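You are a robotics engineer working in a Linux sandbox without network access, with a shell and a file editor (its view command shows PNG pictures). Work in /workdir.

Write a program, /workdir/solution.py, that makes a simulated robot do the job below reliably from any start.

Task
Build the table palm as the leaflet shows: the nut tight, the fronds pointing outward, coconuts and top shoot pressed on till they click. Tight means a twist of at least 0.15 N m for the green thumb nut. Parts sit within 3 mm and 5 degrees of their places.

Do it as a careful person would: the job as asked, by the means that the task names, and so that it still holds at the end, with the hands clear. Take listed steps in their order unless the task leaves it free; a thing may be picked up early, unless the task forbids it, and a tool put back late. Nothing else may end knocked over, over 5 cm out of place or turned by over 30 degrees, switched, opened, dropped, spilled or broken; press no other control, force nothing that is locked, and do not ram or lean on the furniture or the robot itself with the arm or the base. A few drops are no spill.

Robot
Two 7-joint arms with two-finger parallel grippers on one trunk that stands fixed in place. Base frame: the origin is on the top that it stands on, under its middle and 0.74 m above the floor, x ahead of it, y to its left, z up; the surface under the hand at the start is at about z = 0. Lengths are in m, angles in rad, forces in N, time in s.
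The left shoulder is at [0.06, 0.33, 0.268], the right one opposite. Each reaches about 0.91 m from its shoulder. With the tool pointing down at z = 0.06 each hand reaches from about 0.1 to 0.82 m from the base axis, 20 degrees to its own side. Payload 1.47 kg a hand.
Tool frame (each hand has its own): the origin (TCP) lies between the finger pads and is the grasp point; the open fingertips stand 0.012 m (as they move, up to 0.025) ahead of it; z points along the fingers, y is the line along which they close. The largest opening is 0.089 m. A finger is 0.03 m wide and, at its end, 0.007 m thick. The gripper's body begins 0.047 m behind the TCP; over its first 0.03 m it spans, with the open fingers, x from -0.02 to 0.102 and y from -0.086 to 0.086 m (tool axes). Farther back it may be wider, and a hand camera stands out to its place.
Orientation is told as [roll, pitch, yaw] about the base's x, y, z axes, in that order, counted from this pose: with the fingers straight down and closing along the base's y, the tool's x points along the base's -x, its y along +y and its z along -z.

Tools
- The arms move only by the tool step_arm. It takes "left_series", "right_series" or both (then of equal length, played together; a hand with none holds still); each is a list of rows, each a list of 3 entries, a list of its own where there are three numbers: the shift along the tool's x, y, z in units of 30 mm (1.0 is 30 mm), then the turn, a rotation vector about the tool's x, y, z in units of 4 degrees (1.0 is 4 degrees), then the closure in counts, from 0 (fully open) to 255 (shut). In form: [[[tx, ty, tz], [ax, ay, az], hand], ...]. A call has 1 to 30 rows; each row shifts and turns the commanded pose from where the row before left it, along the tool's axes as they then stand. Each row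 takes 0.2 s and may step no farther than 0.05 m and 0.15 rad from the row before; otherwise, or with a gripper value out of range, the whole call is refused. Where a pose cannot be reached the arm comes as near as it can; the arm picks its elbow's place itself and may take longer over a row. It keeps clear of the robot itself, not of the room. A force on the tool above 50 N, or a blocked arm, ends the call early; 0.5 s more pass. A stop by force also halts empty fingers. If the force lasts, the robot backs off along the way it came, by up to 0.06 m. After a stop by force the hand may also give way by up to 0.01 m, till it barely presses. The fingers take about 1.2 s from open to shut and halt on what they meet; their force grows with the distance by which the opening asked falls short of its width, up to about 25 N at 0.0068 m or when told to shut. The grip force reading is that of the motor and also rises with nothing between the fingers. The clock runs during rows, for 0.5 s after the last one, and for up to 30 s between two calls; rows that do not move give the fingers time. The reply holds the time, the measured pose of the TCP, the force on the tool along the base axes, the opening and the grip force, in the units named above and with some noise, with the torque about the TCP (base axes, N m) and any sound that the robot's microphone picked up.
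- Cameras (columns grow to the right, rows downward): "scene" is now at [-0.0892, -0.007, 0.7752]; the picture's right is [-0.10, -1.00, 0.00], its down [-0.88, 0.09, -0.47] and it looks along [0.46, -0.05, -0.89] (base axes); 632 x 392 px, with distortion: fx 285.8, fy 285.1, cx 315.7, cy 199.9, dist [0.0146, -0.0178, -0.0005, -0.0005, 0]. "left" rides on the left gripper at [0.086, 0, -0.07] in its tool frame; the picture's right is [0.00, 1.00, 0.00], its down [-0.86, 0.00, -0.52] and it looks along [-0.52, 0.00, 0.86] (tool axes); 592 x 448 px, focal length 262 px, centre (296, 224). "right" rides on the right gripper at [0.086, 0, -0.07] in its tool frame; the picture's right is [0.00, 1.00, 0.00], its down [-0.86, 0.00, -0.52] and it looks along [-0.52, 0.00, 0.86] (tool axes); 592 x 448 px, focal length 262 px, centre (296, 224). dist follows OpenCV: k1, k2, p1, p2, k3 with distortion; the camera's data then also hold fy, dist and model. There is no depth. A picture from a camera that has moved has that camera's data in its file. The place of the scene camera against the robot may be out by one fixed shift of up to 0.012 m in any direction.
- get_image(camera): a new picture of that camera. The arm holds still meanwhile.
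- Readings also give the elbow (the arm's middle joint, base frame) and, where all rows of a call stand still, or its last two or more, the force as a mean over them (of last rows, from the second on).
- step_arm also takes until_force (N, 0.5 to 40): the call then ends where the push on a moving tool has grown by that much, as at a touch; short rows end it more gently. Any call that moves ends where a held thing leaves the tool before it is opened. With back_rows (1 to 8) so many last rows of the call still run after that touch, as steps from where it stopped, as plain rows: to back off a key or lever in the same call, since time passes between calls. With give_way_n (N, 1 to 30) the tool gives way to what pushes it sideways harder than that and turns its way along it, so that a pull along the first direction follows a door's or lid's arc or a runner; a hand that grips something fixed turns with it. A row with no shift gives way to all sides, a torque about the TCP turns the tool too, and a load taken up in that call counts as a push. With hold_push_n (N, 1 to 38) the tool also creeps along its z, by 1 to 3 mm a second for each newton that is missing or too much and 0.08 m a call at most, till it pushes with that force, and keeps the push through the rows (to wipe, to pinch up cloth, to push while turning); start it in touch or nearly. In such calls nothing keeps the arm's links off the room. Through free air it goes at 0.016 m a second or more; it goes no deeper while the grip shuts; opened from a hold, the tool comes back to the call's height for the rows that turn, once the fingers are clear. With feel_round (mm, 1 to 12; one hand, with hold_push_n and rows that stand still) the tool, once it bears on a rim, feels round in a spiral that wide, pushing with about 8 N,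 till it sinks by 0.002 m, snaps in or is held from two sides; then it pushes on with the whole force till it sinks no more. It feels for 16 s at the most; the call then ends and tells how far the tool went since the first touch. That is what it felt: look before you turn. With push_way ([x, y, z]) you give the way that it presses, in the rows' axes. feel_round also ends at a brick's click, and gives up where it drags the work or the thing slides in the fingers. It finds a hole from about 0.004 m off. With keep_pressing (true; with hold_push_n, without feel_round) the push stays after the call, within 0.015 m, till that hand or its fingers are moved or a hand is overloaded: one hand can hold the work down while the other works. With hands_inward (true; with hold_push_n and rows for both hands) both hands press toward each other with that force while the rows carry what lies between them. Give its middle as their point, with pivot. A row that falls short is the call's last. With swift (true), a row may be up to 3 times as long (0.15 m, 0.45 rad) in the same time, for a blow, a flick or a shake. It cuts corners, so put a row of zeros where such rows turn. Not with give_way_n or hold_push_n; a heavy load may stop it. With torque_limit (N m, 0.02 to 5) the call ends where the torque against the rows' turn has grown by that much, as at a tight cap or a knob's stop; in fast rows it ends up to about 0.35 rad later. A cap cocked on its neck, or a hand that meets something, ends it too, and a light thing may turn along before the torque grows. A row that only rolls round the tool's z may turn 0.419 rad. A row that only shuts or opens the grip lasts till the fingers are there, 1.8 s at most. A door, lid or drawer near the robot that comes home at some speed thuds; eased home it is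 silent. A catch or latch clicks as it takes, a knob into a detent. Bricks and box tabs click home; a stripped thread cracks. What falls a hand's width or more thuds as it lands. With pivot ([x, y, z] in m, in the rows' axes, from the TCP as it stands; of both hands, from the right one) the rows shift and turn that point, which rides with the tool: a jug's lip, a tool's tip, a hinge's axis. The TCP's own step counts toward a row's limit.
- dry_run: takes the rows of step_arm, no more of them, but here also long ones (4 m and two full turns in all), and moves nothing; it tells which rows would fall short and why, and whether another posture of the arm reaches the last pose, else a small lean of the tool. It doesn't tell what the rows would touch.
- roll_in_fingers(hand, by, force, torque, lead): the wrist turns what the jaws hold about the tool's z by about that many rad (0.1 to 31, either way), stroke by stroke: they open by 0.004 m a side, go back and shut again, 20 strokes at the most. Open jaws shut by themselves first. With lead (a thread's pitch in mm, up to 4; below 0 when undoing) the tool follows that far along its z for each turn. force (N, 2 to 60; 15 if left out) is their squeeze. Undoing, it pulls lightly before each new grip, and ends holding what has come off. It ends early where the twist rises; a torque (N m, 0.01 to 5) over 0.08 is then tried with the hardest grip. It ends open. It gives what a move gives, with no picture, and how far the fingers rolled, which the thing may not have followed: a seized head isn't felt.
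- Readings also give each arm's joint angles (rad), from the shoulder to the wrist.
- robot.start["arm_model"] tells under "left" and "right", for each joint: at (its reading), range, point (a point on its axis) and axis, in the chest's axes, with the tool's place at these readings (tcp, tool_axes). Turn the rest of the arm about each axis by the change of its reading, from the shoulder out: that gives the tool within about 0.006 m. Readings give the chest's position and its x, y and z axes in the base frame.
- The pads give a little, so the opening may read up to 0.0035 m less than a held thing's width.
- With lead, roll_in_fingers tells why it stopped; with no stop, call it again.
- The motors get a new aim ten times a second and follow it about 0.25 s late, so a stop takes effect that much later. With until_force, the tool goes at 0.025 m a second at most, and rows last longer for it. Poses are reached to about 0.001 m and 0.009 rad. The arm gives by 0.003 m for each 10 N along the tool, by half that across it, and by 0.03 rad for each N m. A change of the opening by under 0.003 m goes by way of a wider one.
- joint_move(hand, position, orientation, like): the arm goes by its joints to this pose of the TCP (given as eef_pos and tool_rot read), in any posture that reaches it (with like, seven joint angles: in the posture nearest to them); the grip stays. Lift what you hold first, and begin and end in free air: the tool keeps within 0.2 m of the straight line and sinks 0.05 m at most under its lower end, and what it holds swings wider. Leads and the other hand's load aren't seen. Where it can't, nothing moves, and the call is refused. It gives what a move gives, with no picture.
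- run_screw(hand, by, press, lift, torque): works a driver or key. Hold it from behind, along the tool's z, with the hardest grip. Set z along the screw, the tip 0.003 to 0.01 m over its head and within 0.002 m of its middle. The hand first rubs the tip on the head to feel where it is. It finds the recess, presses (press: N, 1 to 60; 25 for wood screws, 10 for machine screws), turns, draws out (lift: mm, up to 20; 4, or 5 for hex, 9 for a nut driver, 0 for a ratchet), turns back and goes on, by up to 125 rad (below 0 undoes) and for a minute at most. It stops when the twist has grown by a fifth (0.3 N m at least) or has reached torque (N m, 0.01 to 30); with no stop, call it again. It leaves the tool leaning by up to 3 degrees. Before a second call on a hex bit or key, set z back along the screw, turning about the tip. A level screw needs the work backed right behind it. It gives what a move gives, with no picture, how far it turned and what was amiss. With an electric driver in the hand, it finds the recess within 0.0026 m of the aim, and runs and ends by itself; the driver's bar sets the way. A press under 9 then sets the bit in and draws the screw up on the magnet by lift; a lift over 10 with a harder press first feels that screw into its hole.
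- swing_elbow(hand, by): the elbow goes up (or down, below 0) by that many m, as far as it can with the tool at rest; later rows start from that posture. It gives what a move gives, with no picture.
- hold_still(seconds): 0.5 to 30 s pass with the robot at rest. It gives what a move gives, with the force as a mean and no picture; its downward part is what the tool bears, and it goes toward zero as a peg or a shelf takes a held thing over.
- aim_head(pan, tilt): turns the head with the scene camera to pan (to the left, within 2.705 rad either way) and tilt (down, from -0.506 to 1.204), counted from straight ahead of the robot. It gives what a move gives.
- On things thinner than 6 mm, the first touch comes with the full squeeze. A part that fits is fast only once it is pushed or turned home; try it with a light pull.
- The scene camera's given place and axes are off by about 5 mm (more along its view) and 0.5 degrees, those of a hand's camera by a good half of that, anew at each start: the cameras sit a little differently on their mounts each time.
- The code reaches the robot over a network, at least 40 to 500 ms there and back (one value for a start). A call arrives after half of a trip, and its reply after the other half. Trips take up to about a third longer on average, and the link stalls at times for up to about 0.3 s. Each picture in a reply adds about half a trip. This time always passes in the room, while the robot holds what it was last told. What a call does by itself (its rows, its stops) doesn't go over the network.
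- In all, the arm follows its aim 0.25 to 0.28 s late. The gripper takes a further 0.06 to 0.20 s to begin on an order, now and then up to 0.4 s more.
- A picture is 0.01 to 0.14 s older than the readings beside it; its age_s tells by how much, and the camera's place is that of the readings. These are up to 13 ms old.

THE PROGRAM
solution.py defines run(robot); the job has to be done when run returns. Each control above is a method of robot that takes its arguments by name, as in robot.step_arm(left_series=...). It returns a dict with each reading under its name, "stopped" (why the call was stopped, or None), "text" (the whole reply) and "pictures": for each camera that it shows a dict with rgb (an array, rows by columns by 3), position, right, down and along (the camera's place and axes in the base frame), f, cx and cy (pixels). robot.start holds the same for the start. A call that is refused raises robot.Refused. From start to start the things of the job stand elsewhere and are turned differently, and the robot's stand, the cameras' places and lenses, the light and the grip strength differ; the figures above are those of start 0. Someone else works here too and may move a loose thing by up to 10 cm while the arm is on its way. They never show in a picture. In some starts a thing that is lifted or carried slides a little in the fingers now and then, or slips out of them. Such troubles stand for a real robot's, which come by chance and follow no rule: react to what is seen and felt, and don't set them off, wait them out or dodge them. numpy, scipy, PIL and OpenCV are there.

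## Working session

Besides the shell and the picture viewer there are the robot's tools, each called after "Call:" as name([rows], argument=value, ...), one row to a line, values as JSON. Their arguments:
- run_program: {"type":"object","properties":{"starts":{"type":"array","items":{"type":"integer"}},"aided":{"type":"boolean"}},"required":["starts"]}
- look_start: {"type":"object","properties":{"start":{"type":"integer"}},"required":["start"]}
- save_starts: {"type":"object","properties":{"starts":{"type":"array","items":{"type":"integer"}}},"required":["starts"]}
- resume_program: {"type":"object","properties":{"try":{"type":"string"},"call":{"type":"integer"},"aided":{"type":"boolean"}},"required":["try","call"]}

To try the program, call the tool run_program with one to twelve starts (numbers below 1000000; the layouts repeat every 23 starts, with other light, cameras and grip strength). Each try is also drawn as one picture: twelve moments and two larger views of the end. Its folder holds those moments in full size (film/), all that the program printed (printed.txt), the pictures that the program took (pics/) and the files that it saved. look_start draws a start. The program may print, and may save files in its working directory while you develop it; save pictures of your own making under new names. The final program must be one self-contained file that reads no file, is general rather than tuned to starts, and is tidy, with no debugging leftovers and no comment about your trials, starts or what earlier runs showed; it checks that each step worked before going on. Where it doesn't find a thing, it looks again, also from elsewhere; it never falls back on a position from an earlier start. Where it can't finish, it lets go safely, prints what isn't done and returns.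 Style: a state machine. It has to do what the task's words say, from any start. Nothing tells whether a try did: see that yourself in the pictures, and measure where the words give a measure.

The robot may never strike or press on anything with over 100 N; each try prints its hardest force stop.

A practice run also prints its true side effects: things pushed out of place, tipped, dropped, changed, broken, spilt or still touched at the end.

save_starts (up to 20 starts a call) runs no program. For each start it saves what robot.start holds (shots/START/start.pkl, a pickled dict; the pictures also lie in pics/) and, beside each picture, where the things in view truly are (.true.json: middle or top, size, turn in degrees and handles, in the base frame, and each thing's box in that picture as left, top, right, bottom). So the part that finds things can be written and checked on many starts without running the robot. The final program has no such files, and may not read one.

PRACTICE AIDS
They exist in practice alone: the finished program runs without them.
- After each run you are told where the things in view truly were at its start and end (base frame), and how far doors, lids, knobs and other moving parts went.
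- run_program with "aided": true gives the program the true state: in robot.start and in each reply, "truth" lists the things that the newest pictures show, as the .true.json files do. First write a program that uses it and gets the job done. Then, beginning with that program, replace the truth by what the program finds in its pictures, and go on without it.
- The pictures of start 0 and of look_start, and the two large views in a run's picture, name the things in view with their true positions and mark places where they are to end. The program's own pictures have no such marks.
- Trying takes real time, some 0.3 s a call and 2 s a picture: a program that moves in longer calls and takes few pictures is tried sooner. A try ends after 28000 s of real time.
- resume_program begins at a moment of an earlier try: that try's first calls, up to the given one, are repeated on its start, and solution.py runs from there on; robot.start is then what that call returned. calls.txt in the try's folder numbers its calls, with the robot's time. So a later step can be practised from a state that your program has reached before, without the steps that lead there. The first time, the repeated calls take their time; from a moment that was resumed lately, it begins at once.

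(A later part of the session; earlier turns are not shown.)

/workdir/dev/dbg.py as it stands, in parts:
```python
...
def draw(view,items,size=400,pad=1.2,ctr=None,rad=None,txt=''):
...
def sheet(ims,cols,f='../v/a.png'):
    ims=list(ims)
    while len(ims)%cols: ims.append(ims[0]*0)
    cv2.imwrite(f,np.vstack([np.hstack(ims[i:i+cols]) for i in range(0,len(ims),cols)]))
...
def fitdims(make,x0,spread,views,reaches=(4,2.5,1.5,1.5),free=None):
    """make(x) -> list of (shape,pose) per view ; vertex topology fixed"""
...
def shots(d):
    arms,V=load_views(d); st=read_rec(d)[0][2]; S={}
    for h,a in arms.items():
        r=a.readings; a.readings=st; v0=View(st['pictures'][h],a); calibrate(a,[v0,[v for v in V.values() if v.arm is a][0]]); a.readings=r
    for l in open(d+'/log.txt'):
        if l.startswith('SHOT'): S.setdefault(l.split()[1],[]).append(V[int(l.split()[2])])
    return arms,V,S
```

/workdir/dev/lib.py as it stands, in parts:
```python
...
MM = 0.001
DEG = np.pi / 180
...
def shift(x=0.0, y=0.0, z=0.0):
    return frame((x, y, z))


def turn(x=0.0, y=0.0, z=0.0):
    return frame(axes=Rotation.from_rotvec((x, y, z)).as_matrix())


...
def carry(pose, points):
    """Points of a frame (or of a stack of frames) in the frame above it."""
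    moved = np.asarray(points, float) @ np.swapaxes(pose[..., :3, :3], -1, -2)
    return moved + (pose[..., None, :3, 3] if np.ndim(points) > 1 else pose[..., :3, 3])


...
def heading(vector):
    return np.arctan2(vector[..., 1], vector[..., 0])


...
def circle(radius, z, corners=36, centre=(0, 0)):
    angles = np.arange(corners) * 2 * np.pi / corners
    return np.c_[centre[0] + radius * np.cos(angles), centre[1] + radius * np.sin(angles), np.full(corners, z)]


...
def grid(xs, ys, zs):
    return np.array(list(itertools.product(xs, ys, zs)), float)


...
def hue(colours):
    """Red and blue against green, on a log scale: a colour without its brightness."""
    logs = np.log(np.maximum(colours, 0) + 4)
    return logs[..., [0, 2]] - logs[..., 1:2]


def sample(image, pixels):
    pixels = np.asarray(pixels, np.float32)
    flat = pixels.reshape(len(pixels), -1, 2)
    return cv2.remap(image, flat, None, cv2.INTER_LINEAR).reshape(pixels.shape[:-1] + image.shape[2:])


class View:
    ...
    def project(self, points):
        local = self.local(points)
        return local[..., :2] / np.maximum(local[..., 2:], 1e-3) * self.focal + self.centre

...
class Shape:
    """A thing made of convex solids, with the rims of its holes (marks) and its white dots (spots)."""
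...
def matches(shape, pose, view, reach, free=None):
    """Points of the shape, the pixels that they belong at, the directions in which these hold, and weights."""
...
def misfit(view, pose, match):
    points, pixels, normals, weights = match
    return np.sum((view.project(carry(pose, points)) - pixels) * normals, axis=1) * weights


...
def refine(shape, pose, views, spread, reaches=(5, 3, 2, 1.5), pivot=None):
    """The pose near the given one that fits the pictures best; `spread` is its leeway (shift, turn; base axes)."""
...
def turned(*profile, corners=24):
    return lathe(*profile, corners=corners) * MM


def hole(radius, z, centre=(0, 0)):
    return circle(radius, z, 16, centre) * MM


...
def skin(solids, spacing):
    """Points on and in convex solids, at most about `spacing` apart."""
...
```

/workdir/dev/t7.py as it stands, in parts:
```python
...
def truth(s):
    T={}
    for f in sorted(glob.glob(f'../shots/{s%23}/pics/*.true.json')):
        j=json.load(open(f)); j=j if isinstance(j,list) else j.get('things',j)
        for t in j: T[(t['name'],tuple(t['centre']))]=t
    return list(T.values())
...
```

View /workdir/v/a.png

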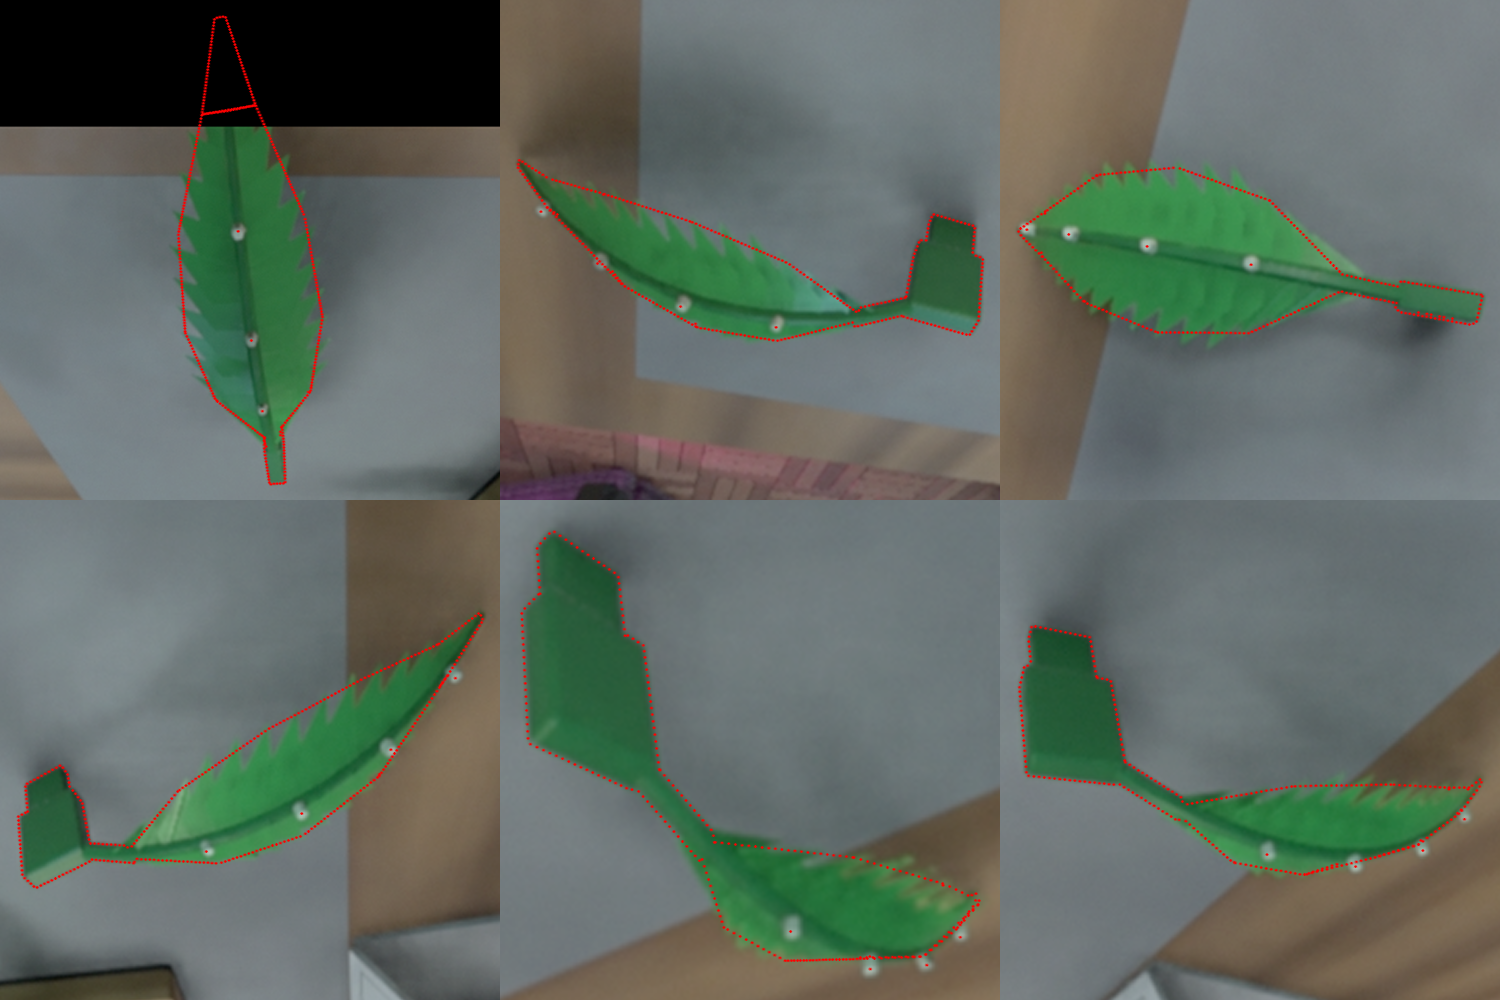

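```bash
cd /workdir/dev; cat > t19.py <<'E'
from dbg import *
arms,V,S=shots('../runs/011_start0'); ims=[]
def go(name,mk,d0,p,yaws=(0,),sp=1.):
    vs=S[name]; best=None
    for yaw in yaws:
        P0=shift(*p,0)@turn(z=yaw*DEG)
        po=refine(mk(np.array(d0,float)),P0,vs,[.003,.003,.001,1e-4,1e-4,.1])
        sc=sum(((abs(misfit(v,po,m))<1)*m[3]).sum() for v in vs for m in [matches(mk(np.array(d0,float)),po,v,1.5)])
        if best is None or sc>best[0]: best=sc,po
    P0=best[1]
    def make(x): sh=mk(x[4:]); return [(sh,P0@shift(*x[:3])@turn(z=x[3]))]*len(vs)
    x,m,r=fitdims(make,np.r_[np.zeros(4),d0],[.002,.002,.001,.05]+list(np.broadcast_to(sp,len(d0))),vs)
    sh,po=make(x)[0]; print(name,po[:3,3]*1000,heading(po[:3,0])/DEG,x[4:].round(1),round(m,2))
    ims.extend(draw(v,[(sh,po)],380,1.1) for v in vs[:4])
    for v in vs: print('   col',hue(np.median(sample(v.colour,v.project(carry(po,skin(sh.solids,.002)))),0)),end='')
    print()
def shoot(d):
    leaf=np.array([(d[3],0,d[2]-1),(d[4]-1.5,0,d[5]),(d[4]+1.5,0,d[5]),(d[4],d[6],d[5]),(d[4],-d[6],d[5]),(d[7],0,d[8])])*MM
    return Shape('s',[turned((3.5,0),(3.5,7),corners=12),turned((d[0],d[1]),(d[0],d[2]))]+[carry(turn(z=k*60*DEG),leaf) for k in range(6)])
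go('shoot',shoot,[6.8,7,23,2.5,5,30,2,10,45],(.3798,-.2599),range(0,60,10))
go('coco',lambda d:Shape('c',[turned((d[0],0),(d[0],d[1]),corners=12),turned((d[2],d[1]),(d[3],d[4]),(d[5],d[6]),(d[7],d[8]),(d[9],d[10]),(1,28))]),[2.8,6,4,8,9,10,12,10.2,21,6.5,25.5],(.226,-.232))
go('nut',lambda d:Shape('n',[turned((d[0],0),(d[0],d[1])),turned((d[2],d[1]),(d[2],19),(d[2]-1,20))],marks=[hole(d[3],20)]),[9,6,12.5,4.3],(.2378,-.1395))
go('collar',lambda d:Shape('n',[turned((d[0],0),(d[0],d[1]),corners=36),turned((d[2],d[1]),(d[2],30))],marks=[hole(d[3],30)]+[hole(d[4],d[1],c[:2]) for c in circle(d[5],0,3)]),[35,7,11,4.5,3.85,26.6],(.621,-.314),range(0,120,10))
sheet(ims,4)
E
python3 t19.py
```

```text
shoot [ 379.4986 -260.0609    1.2551] 19.190724056344617 [ 6.8  5.  20.8 -3.6  6.4 29.3  2.4 11.  44.1] 0.32
   col [-0.4264 -1.0353]   col [-0.2987 -0.9487]   col [-0.2821 -0.9051]   col [-0.5198 -1.0262]   col [-0.4338 -1.0122]
coco [ 225.5637 -231.9919    0.3088] -2.661761044135996 [ 2.9  6.   4.   1.6 -1.3 10.  10.6 10.2 20.2  6.3 24.7] 0.21
   col [ 0.262  -0.3401]   col [ 0.3603 -0.3114]   col [ 0.2883 -0.3061]   col [ 0.2255 -0.3626]
nut [ 237.5186 -139.543    -0.675 ] 1.6093663461947414 [ 8.3  7.2 12.6  5.3] 0.27
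   col [-0.6155 -0.4864]   col [-0.8386 -0.5615]   col [-0.6837 -0.5427]   col [-0.569  -0.4512]
collar [ 620.3478 -314.4314   -0.5613] 98.49548924675754 [34.6  7.9 10.6  4.5  4.2 25.9] 0.3
   col [ 0.3226 -0.2565]   col [ 0.2087 -0.1209]   col [ 0.2736 -0.2259]   col [ 0.327  -0.2811]
```

View /workdir/v/a.png

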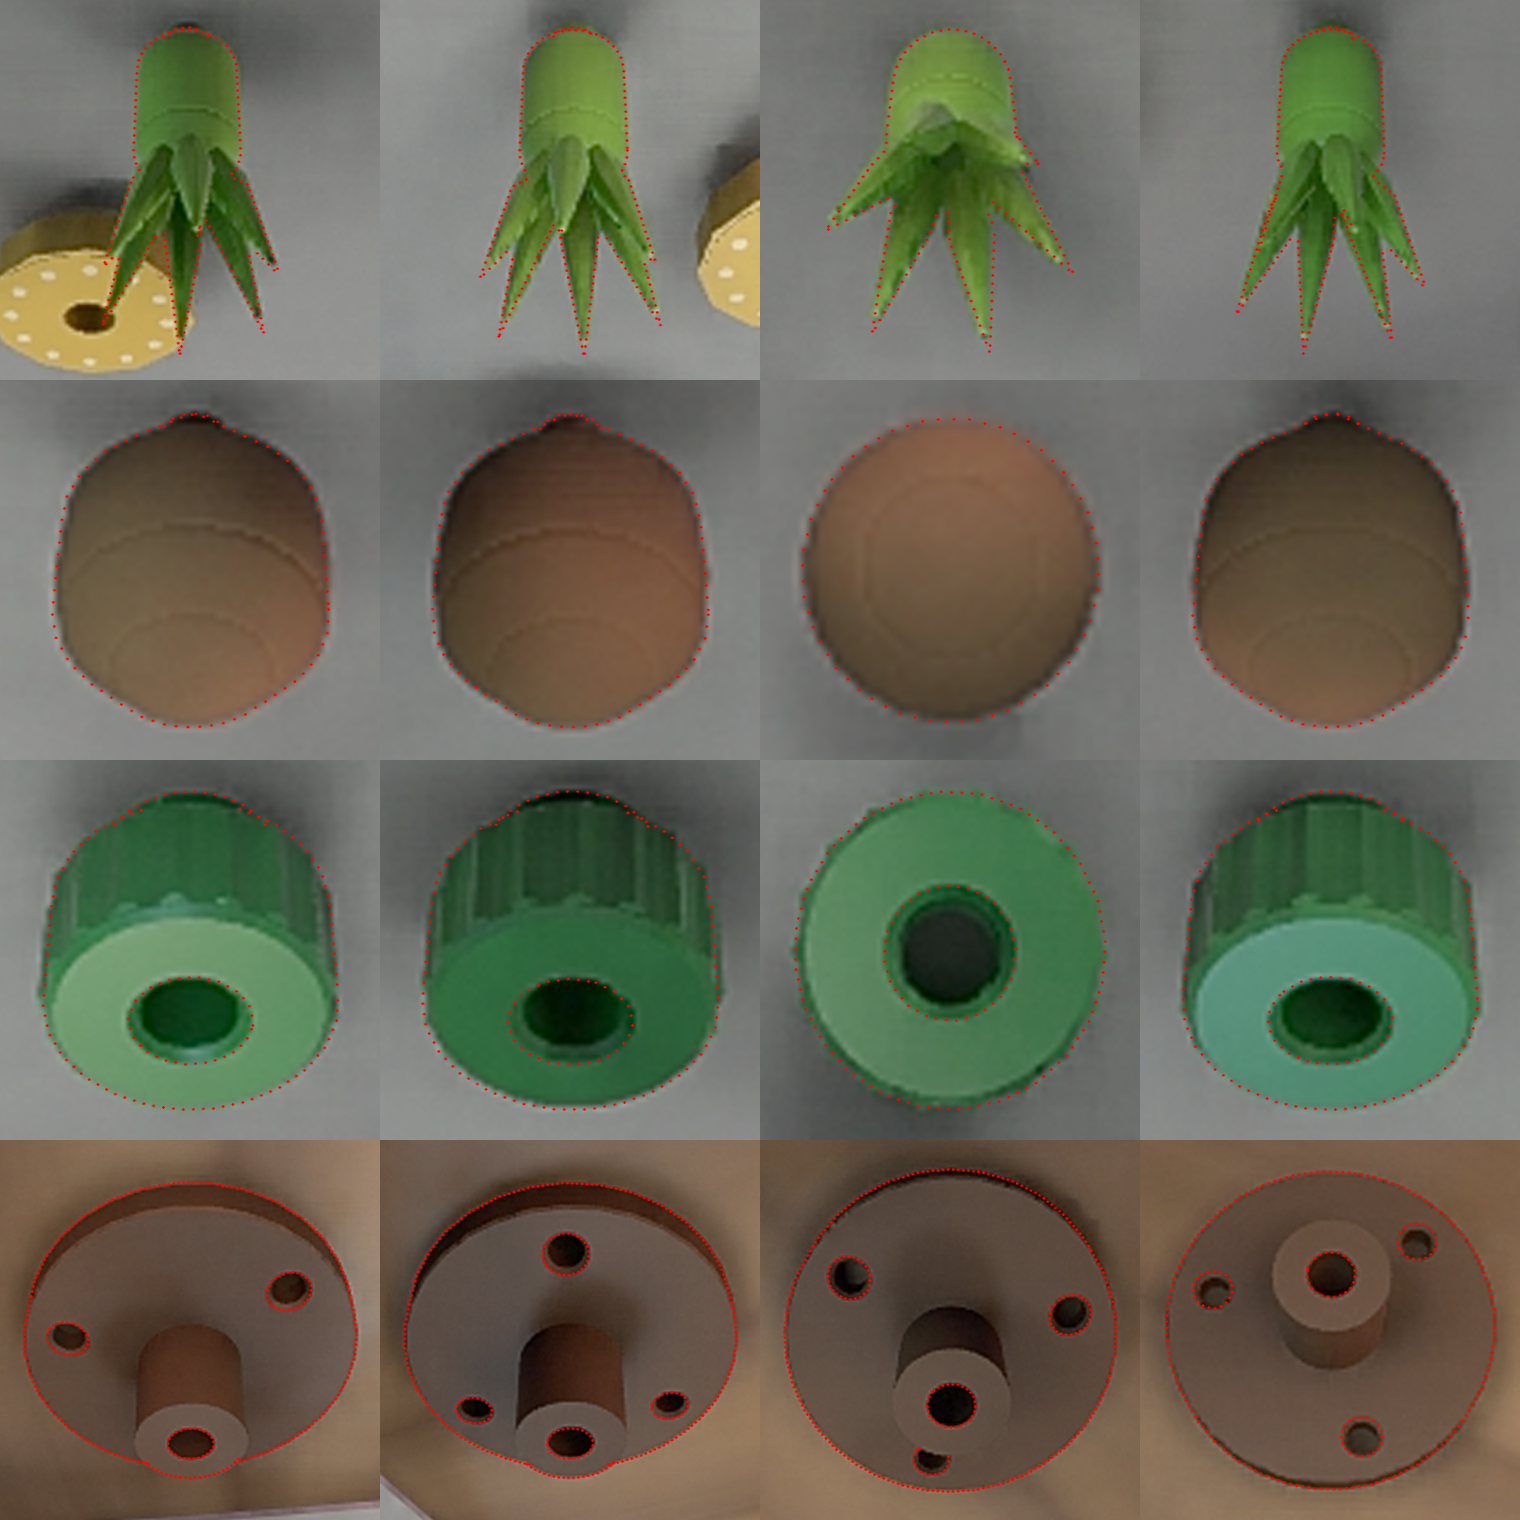

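```bash
cd /workdir/dev; python3 - <<'E'
s=open('t19.py').read().split("def shoot")[0]
s+='''
go('crown',lambda d:Shape('n',[turned((d[0],0),(d[0],d[1]),corners=36),turned((d[2],d[1]),(d[2],26))],marks=[hole(d[3],26)]+[carry(turn(z=k*60*DEG),grid((d[4],d[5]),(-d[6],d[6]),(d[1],))[[0,1,3,2]]*MM) for k in range(6)]),[42.4,14,14,4.5,23.4,38.4,3.5],(.195,-.416),range(0,60,6))
S['b']=S['base']+S['rod']
go('b',lambda d:Shape('n',[turned((d[0],0),(d[0],d[1]),(d[2],14),corners=36),turned((d[3],14),(d[3],d[4]),(d[5],d[6]),corners=12)]),[61.8,12,60,4,186,3,187],(.3197,-.0298))
ims.extend(draw(v,[],380,ctr=v.project(np.array([.3197,-.0298,.175])),rad=40) for v in S['rod'])
sheet(ims,4)
'''
exec(s)
E
```

```text
crown [ 194.6969 -415.4625   -0.8514] 34.41394612495031 [42.4 14.  14.   4.5 23.4 38.2  3.5] 0.32
   col [-0.8868 -0.623 ]   col [-0.6951 -0.4522]   col [-0.5801 -0.4991]   col [-0.8765 -0.6623]
b [320.649  -29.662    1.3467] -0.5824914862312176 [ 62.4  10.3  57.9   3.9 184.9   3.2 186.1] 0.24
   col [ 0.0417 -0.174 ]   col [ 0.0263 -0.1745]   col [ 0.0147 -0.1725]   col [ 0.0221 -0.1687]   col [ 0.0305 -0.1304]   col [ 0.0337 -0.1726]   col [ 0.0094 -0.1461]   col [ 0.0161 -0.1435]
```

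View /workdir/v/a.png

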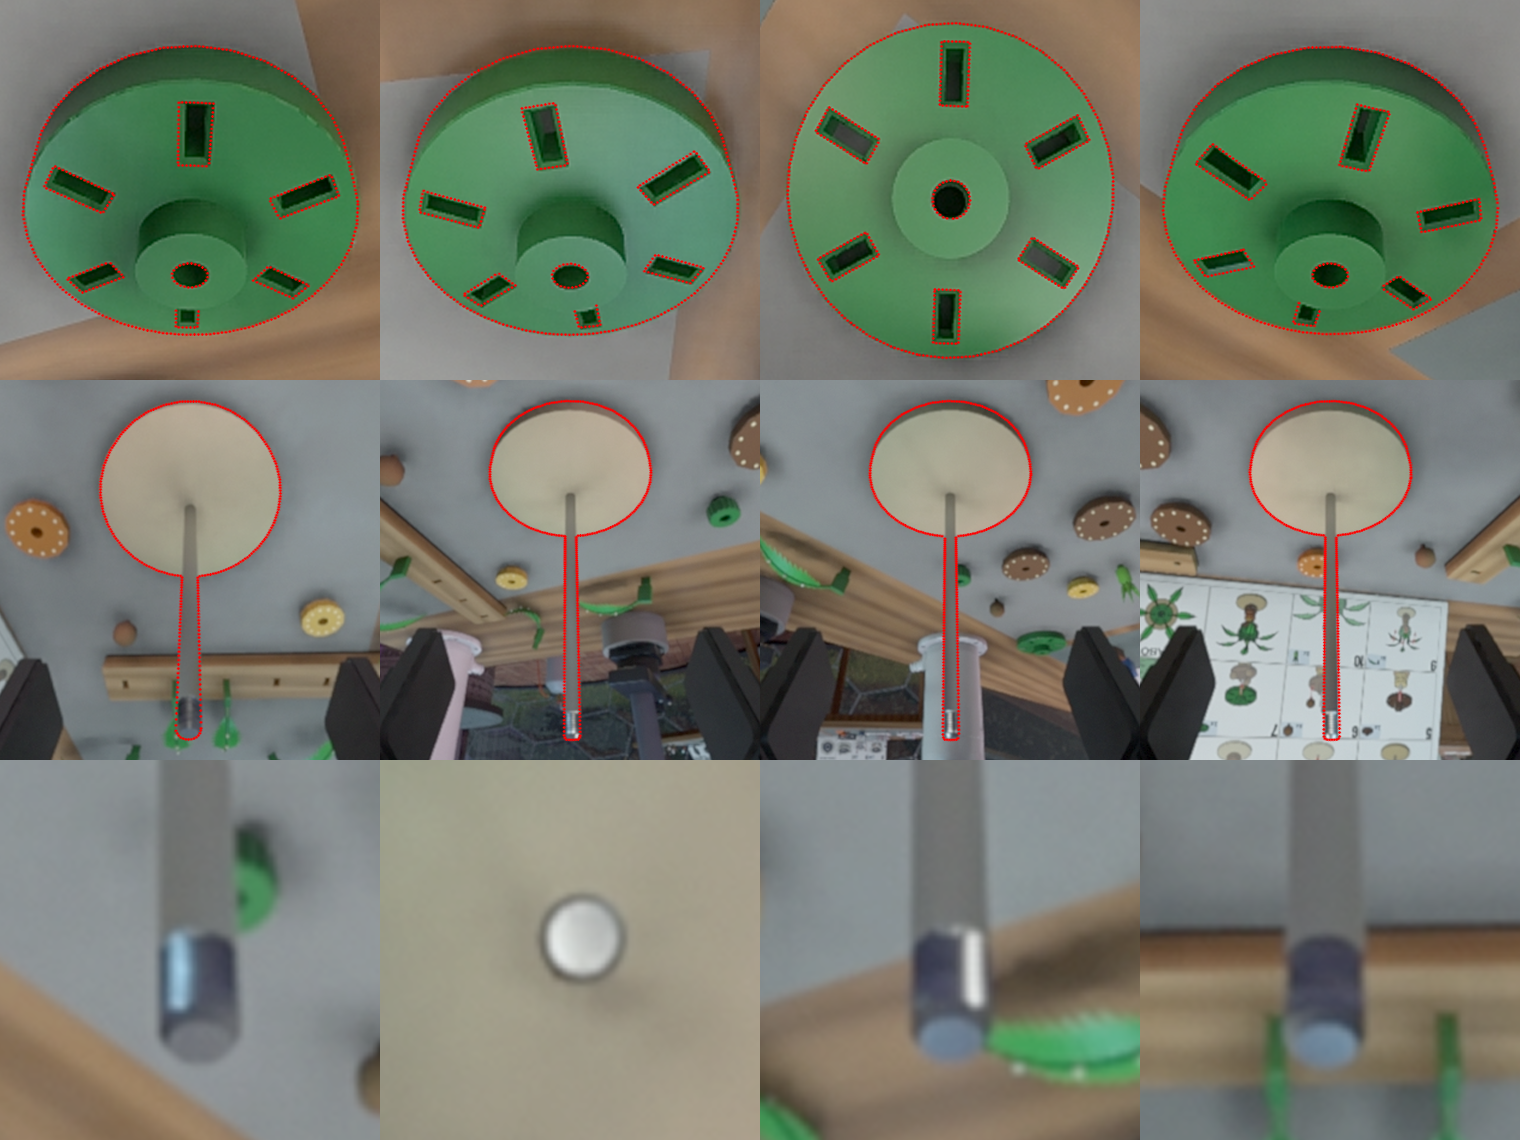

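```bash
cd /workdir/dev; cat > t20.py <<'E'
from dbg import *
arms,V,S=shots('../runs/011_start0'); ims=[]
c=np.array([.32065,-.02966,0])
for v in S['base'][1:]+S['rod'][2:3]:
    ctr=v.project(c+(0,0,.018)); im=draw(v,[],380,ctr=ctr,rad=20); k=380/2/20
    for z,col in ((.012,(255,0,0)),(.016,(0,255,0)),(.020,(0,0,255)),(.024,(255,0,255))):
        for p in (v.project(c+circle(.004,z+.0013,24))-ctr)*k+190: cv2.circle(im,(int(p[0]),int(p[1])),1,col,-1)
    ims.append(im)
sheet(ims,4)
E
python3 t20.py; ls /workdir/v | head -50
```

```text
a.png
b.png
m0.png
m1.png
m2.png
```

View /workdir/v/a.png

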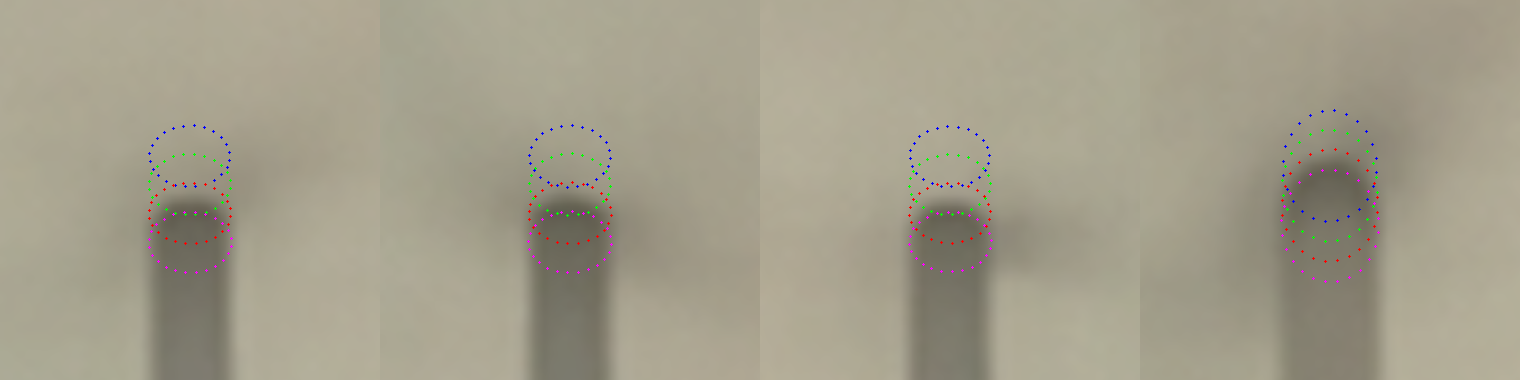

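```bash
cd /workdir/dev; python3 - <<'E'
from t7 import *
import collections
for s in range(23):
    T=truth(s); c=collections.Counter(t['name'] for t in T)
    fr=[t for t in T if t['name']=='palm frond']
    odd=[(t['name'][-8:],t['tilt'],t['centre']) for t in T if t['tilt']>3 and t['name']!='palm frond']
    print(s,len(T),'fr',[(t['tilt'],int(t['centre'][2]*1000)) for t in fr],odd, [n for n in c if n not in('palm frond','small coconut','large trunk ring','medium trunk ring','small trunk ring','coconut collar','palm crown')])
E
cat ../runs/011_start0/printed.txt | head -30
```

```text
0 16 fr [(157, 22), (11, 16), (11, 16), (2, 29), (2, 29), (11, 16)] [] []
1 16 fr [(11, 16), (11, 16), (11, 16), (11, 16), (1, 24), (11, 16)] [] []
2 16 fr [(11, 16), (11, 16), (2, 29), (2, 29), (11, 16), (11, 16)] [] []
3 16 fr [(11, 16), (11, 16), (67, 9), (11, 16), (11, 16), (11, 16)] [] []
4 16 fr [(11, 16), (11, 16), (1, 24), (11, 16), (2, 29), (11, 16)] [] []
5 16 fr [(11, 16), (11, 16), (2, 29), (11, 16), (11, 16), (11, 16)] [] []
6 16 fr [(2, 29), (2, 29), (11, 16), (2, 29), (11, 16), (11, 16)] [] []
7 16 fr [(2, 29), (2, 29), (11, 16), (11, 16), (2, 29), (11, 16)] [] []
8 16 fr [(2, 29), (11, 16), (1, 24), (11, 16), (11, 16), (2, 29)] [] []
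9 16 fr [(11, 16), (1, 24), (11, 16), (11, 16), (11, 16), (11, 16)] [] []
10 16 fr [(11, 16), (11, 16), (11, 16), (11, 16), (11, 16), (11, 16)] [(' coconut', 57, [0.35, 0.026, 0.009])] []
11 16 fr [(11, 16), (11, 16), (11, 16), (11, 16)] [] ['green thumb nut']
12 16 fr [(2, 29), (2, 29), (11, 16), (11, 16), (11, 16), (2, 29)] [] []
13 16 fr [(1, 24), (11, 16), (11, 16)] [] ['green thumb nut', 'top shoot']
14 16 fr [(11, 16), (11, 16), (11, 16), (32, 14), (2, 29)] [] []
15 16 fr [(1, 24), (11, 16), (11, 16), (11, 16), (11, 16), (2, 29)] [] []
16 16 fr [(11, 16), (11, 16), (1, 24), (2, 29), (2, 29), (2, 29)] [] []
17 16 fr [(11, 16), (2, 29), (11, 16), (11, 16), (11, 16), (11, 16)] [] []
18 16 fr [(11, 16), (11, 16), (11, 16), (11, 16), (2, 29), (2, 29)] [] []
19 16 fr [(11, 16), (11, 16), (11, 16), (11, 16), (11, 16), (11, 16)] [] []
20 16 fr [(11, 16), (11, 16), (2, 29), (2, 29), (11, 16), (11, 16)] [] []
21 16 fr [(11, 16), (11, 16), (2, 29), (2, 29), (11, 16)] [] []
22 16 fr [(11, 16), (2, 29), (2, 29), (157, 22), (2, 29), (11, 16)] [] []
```

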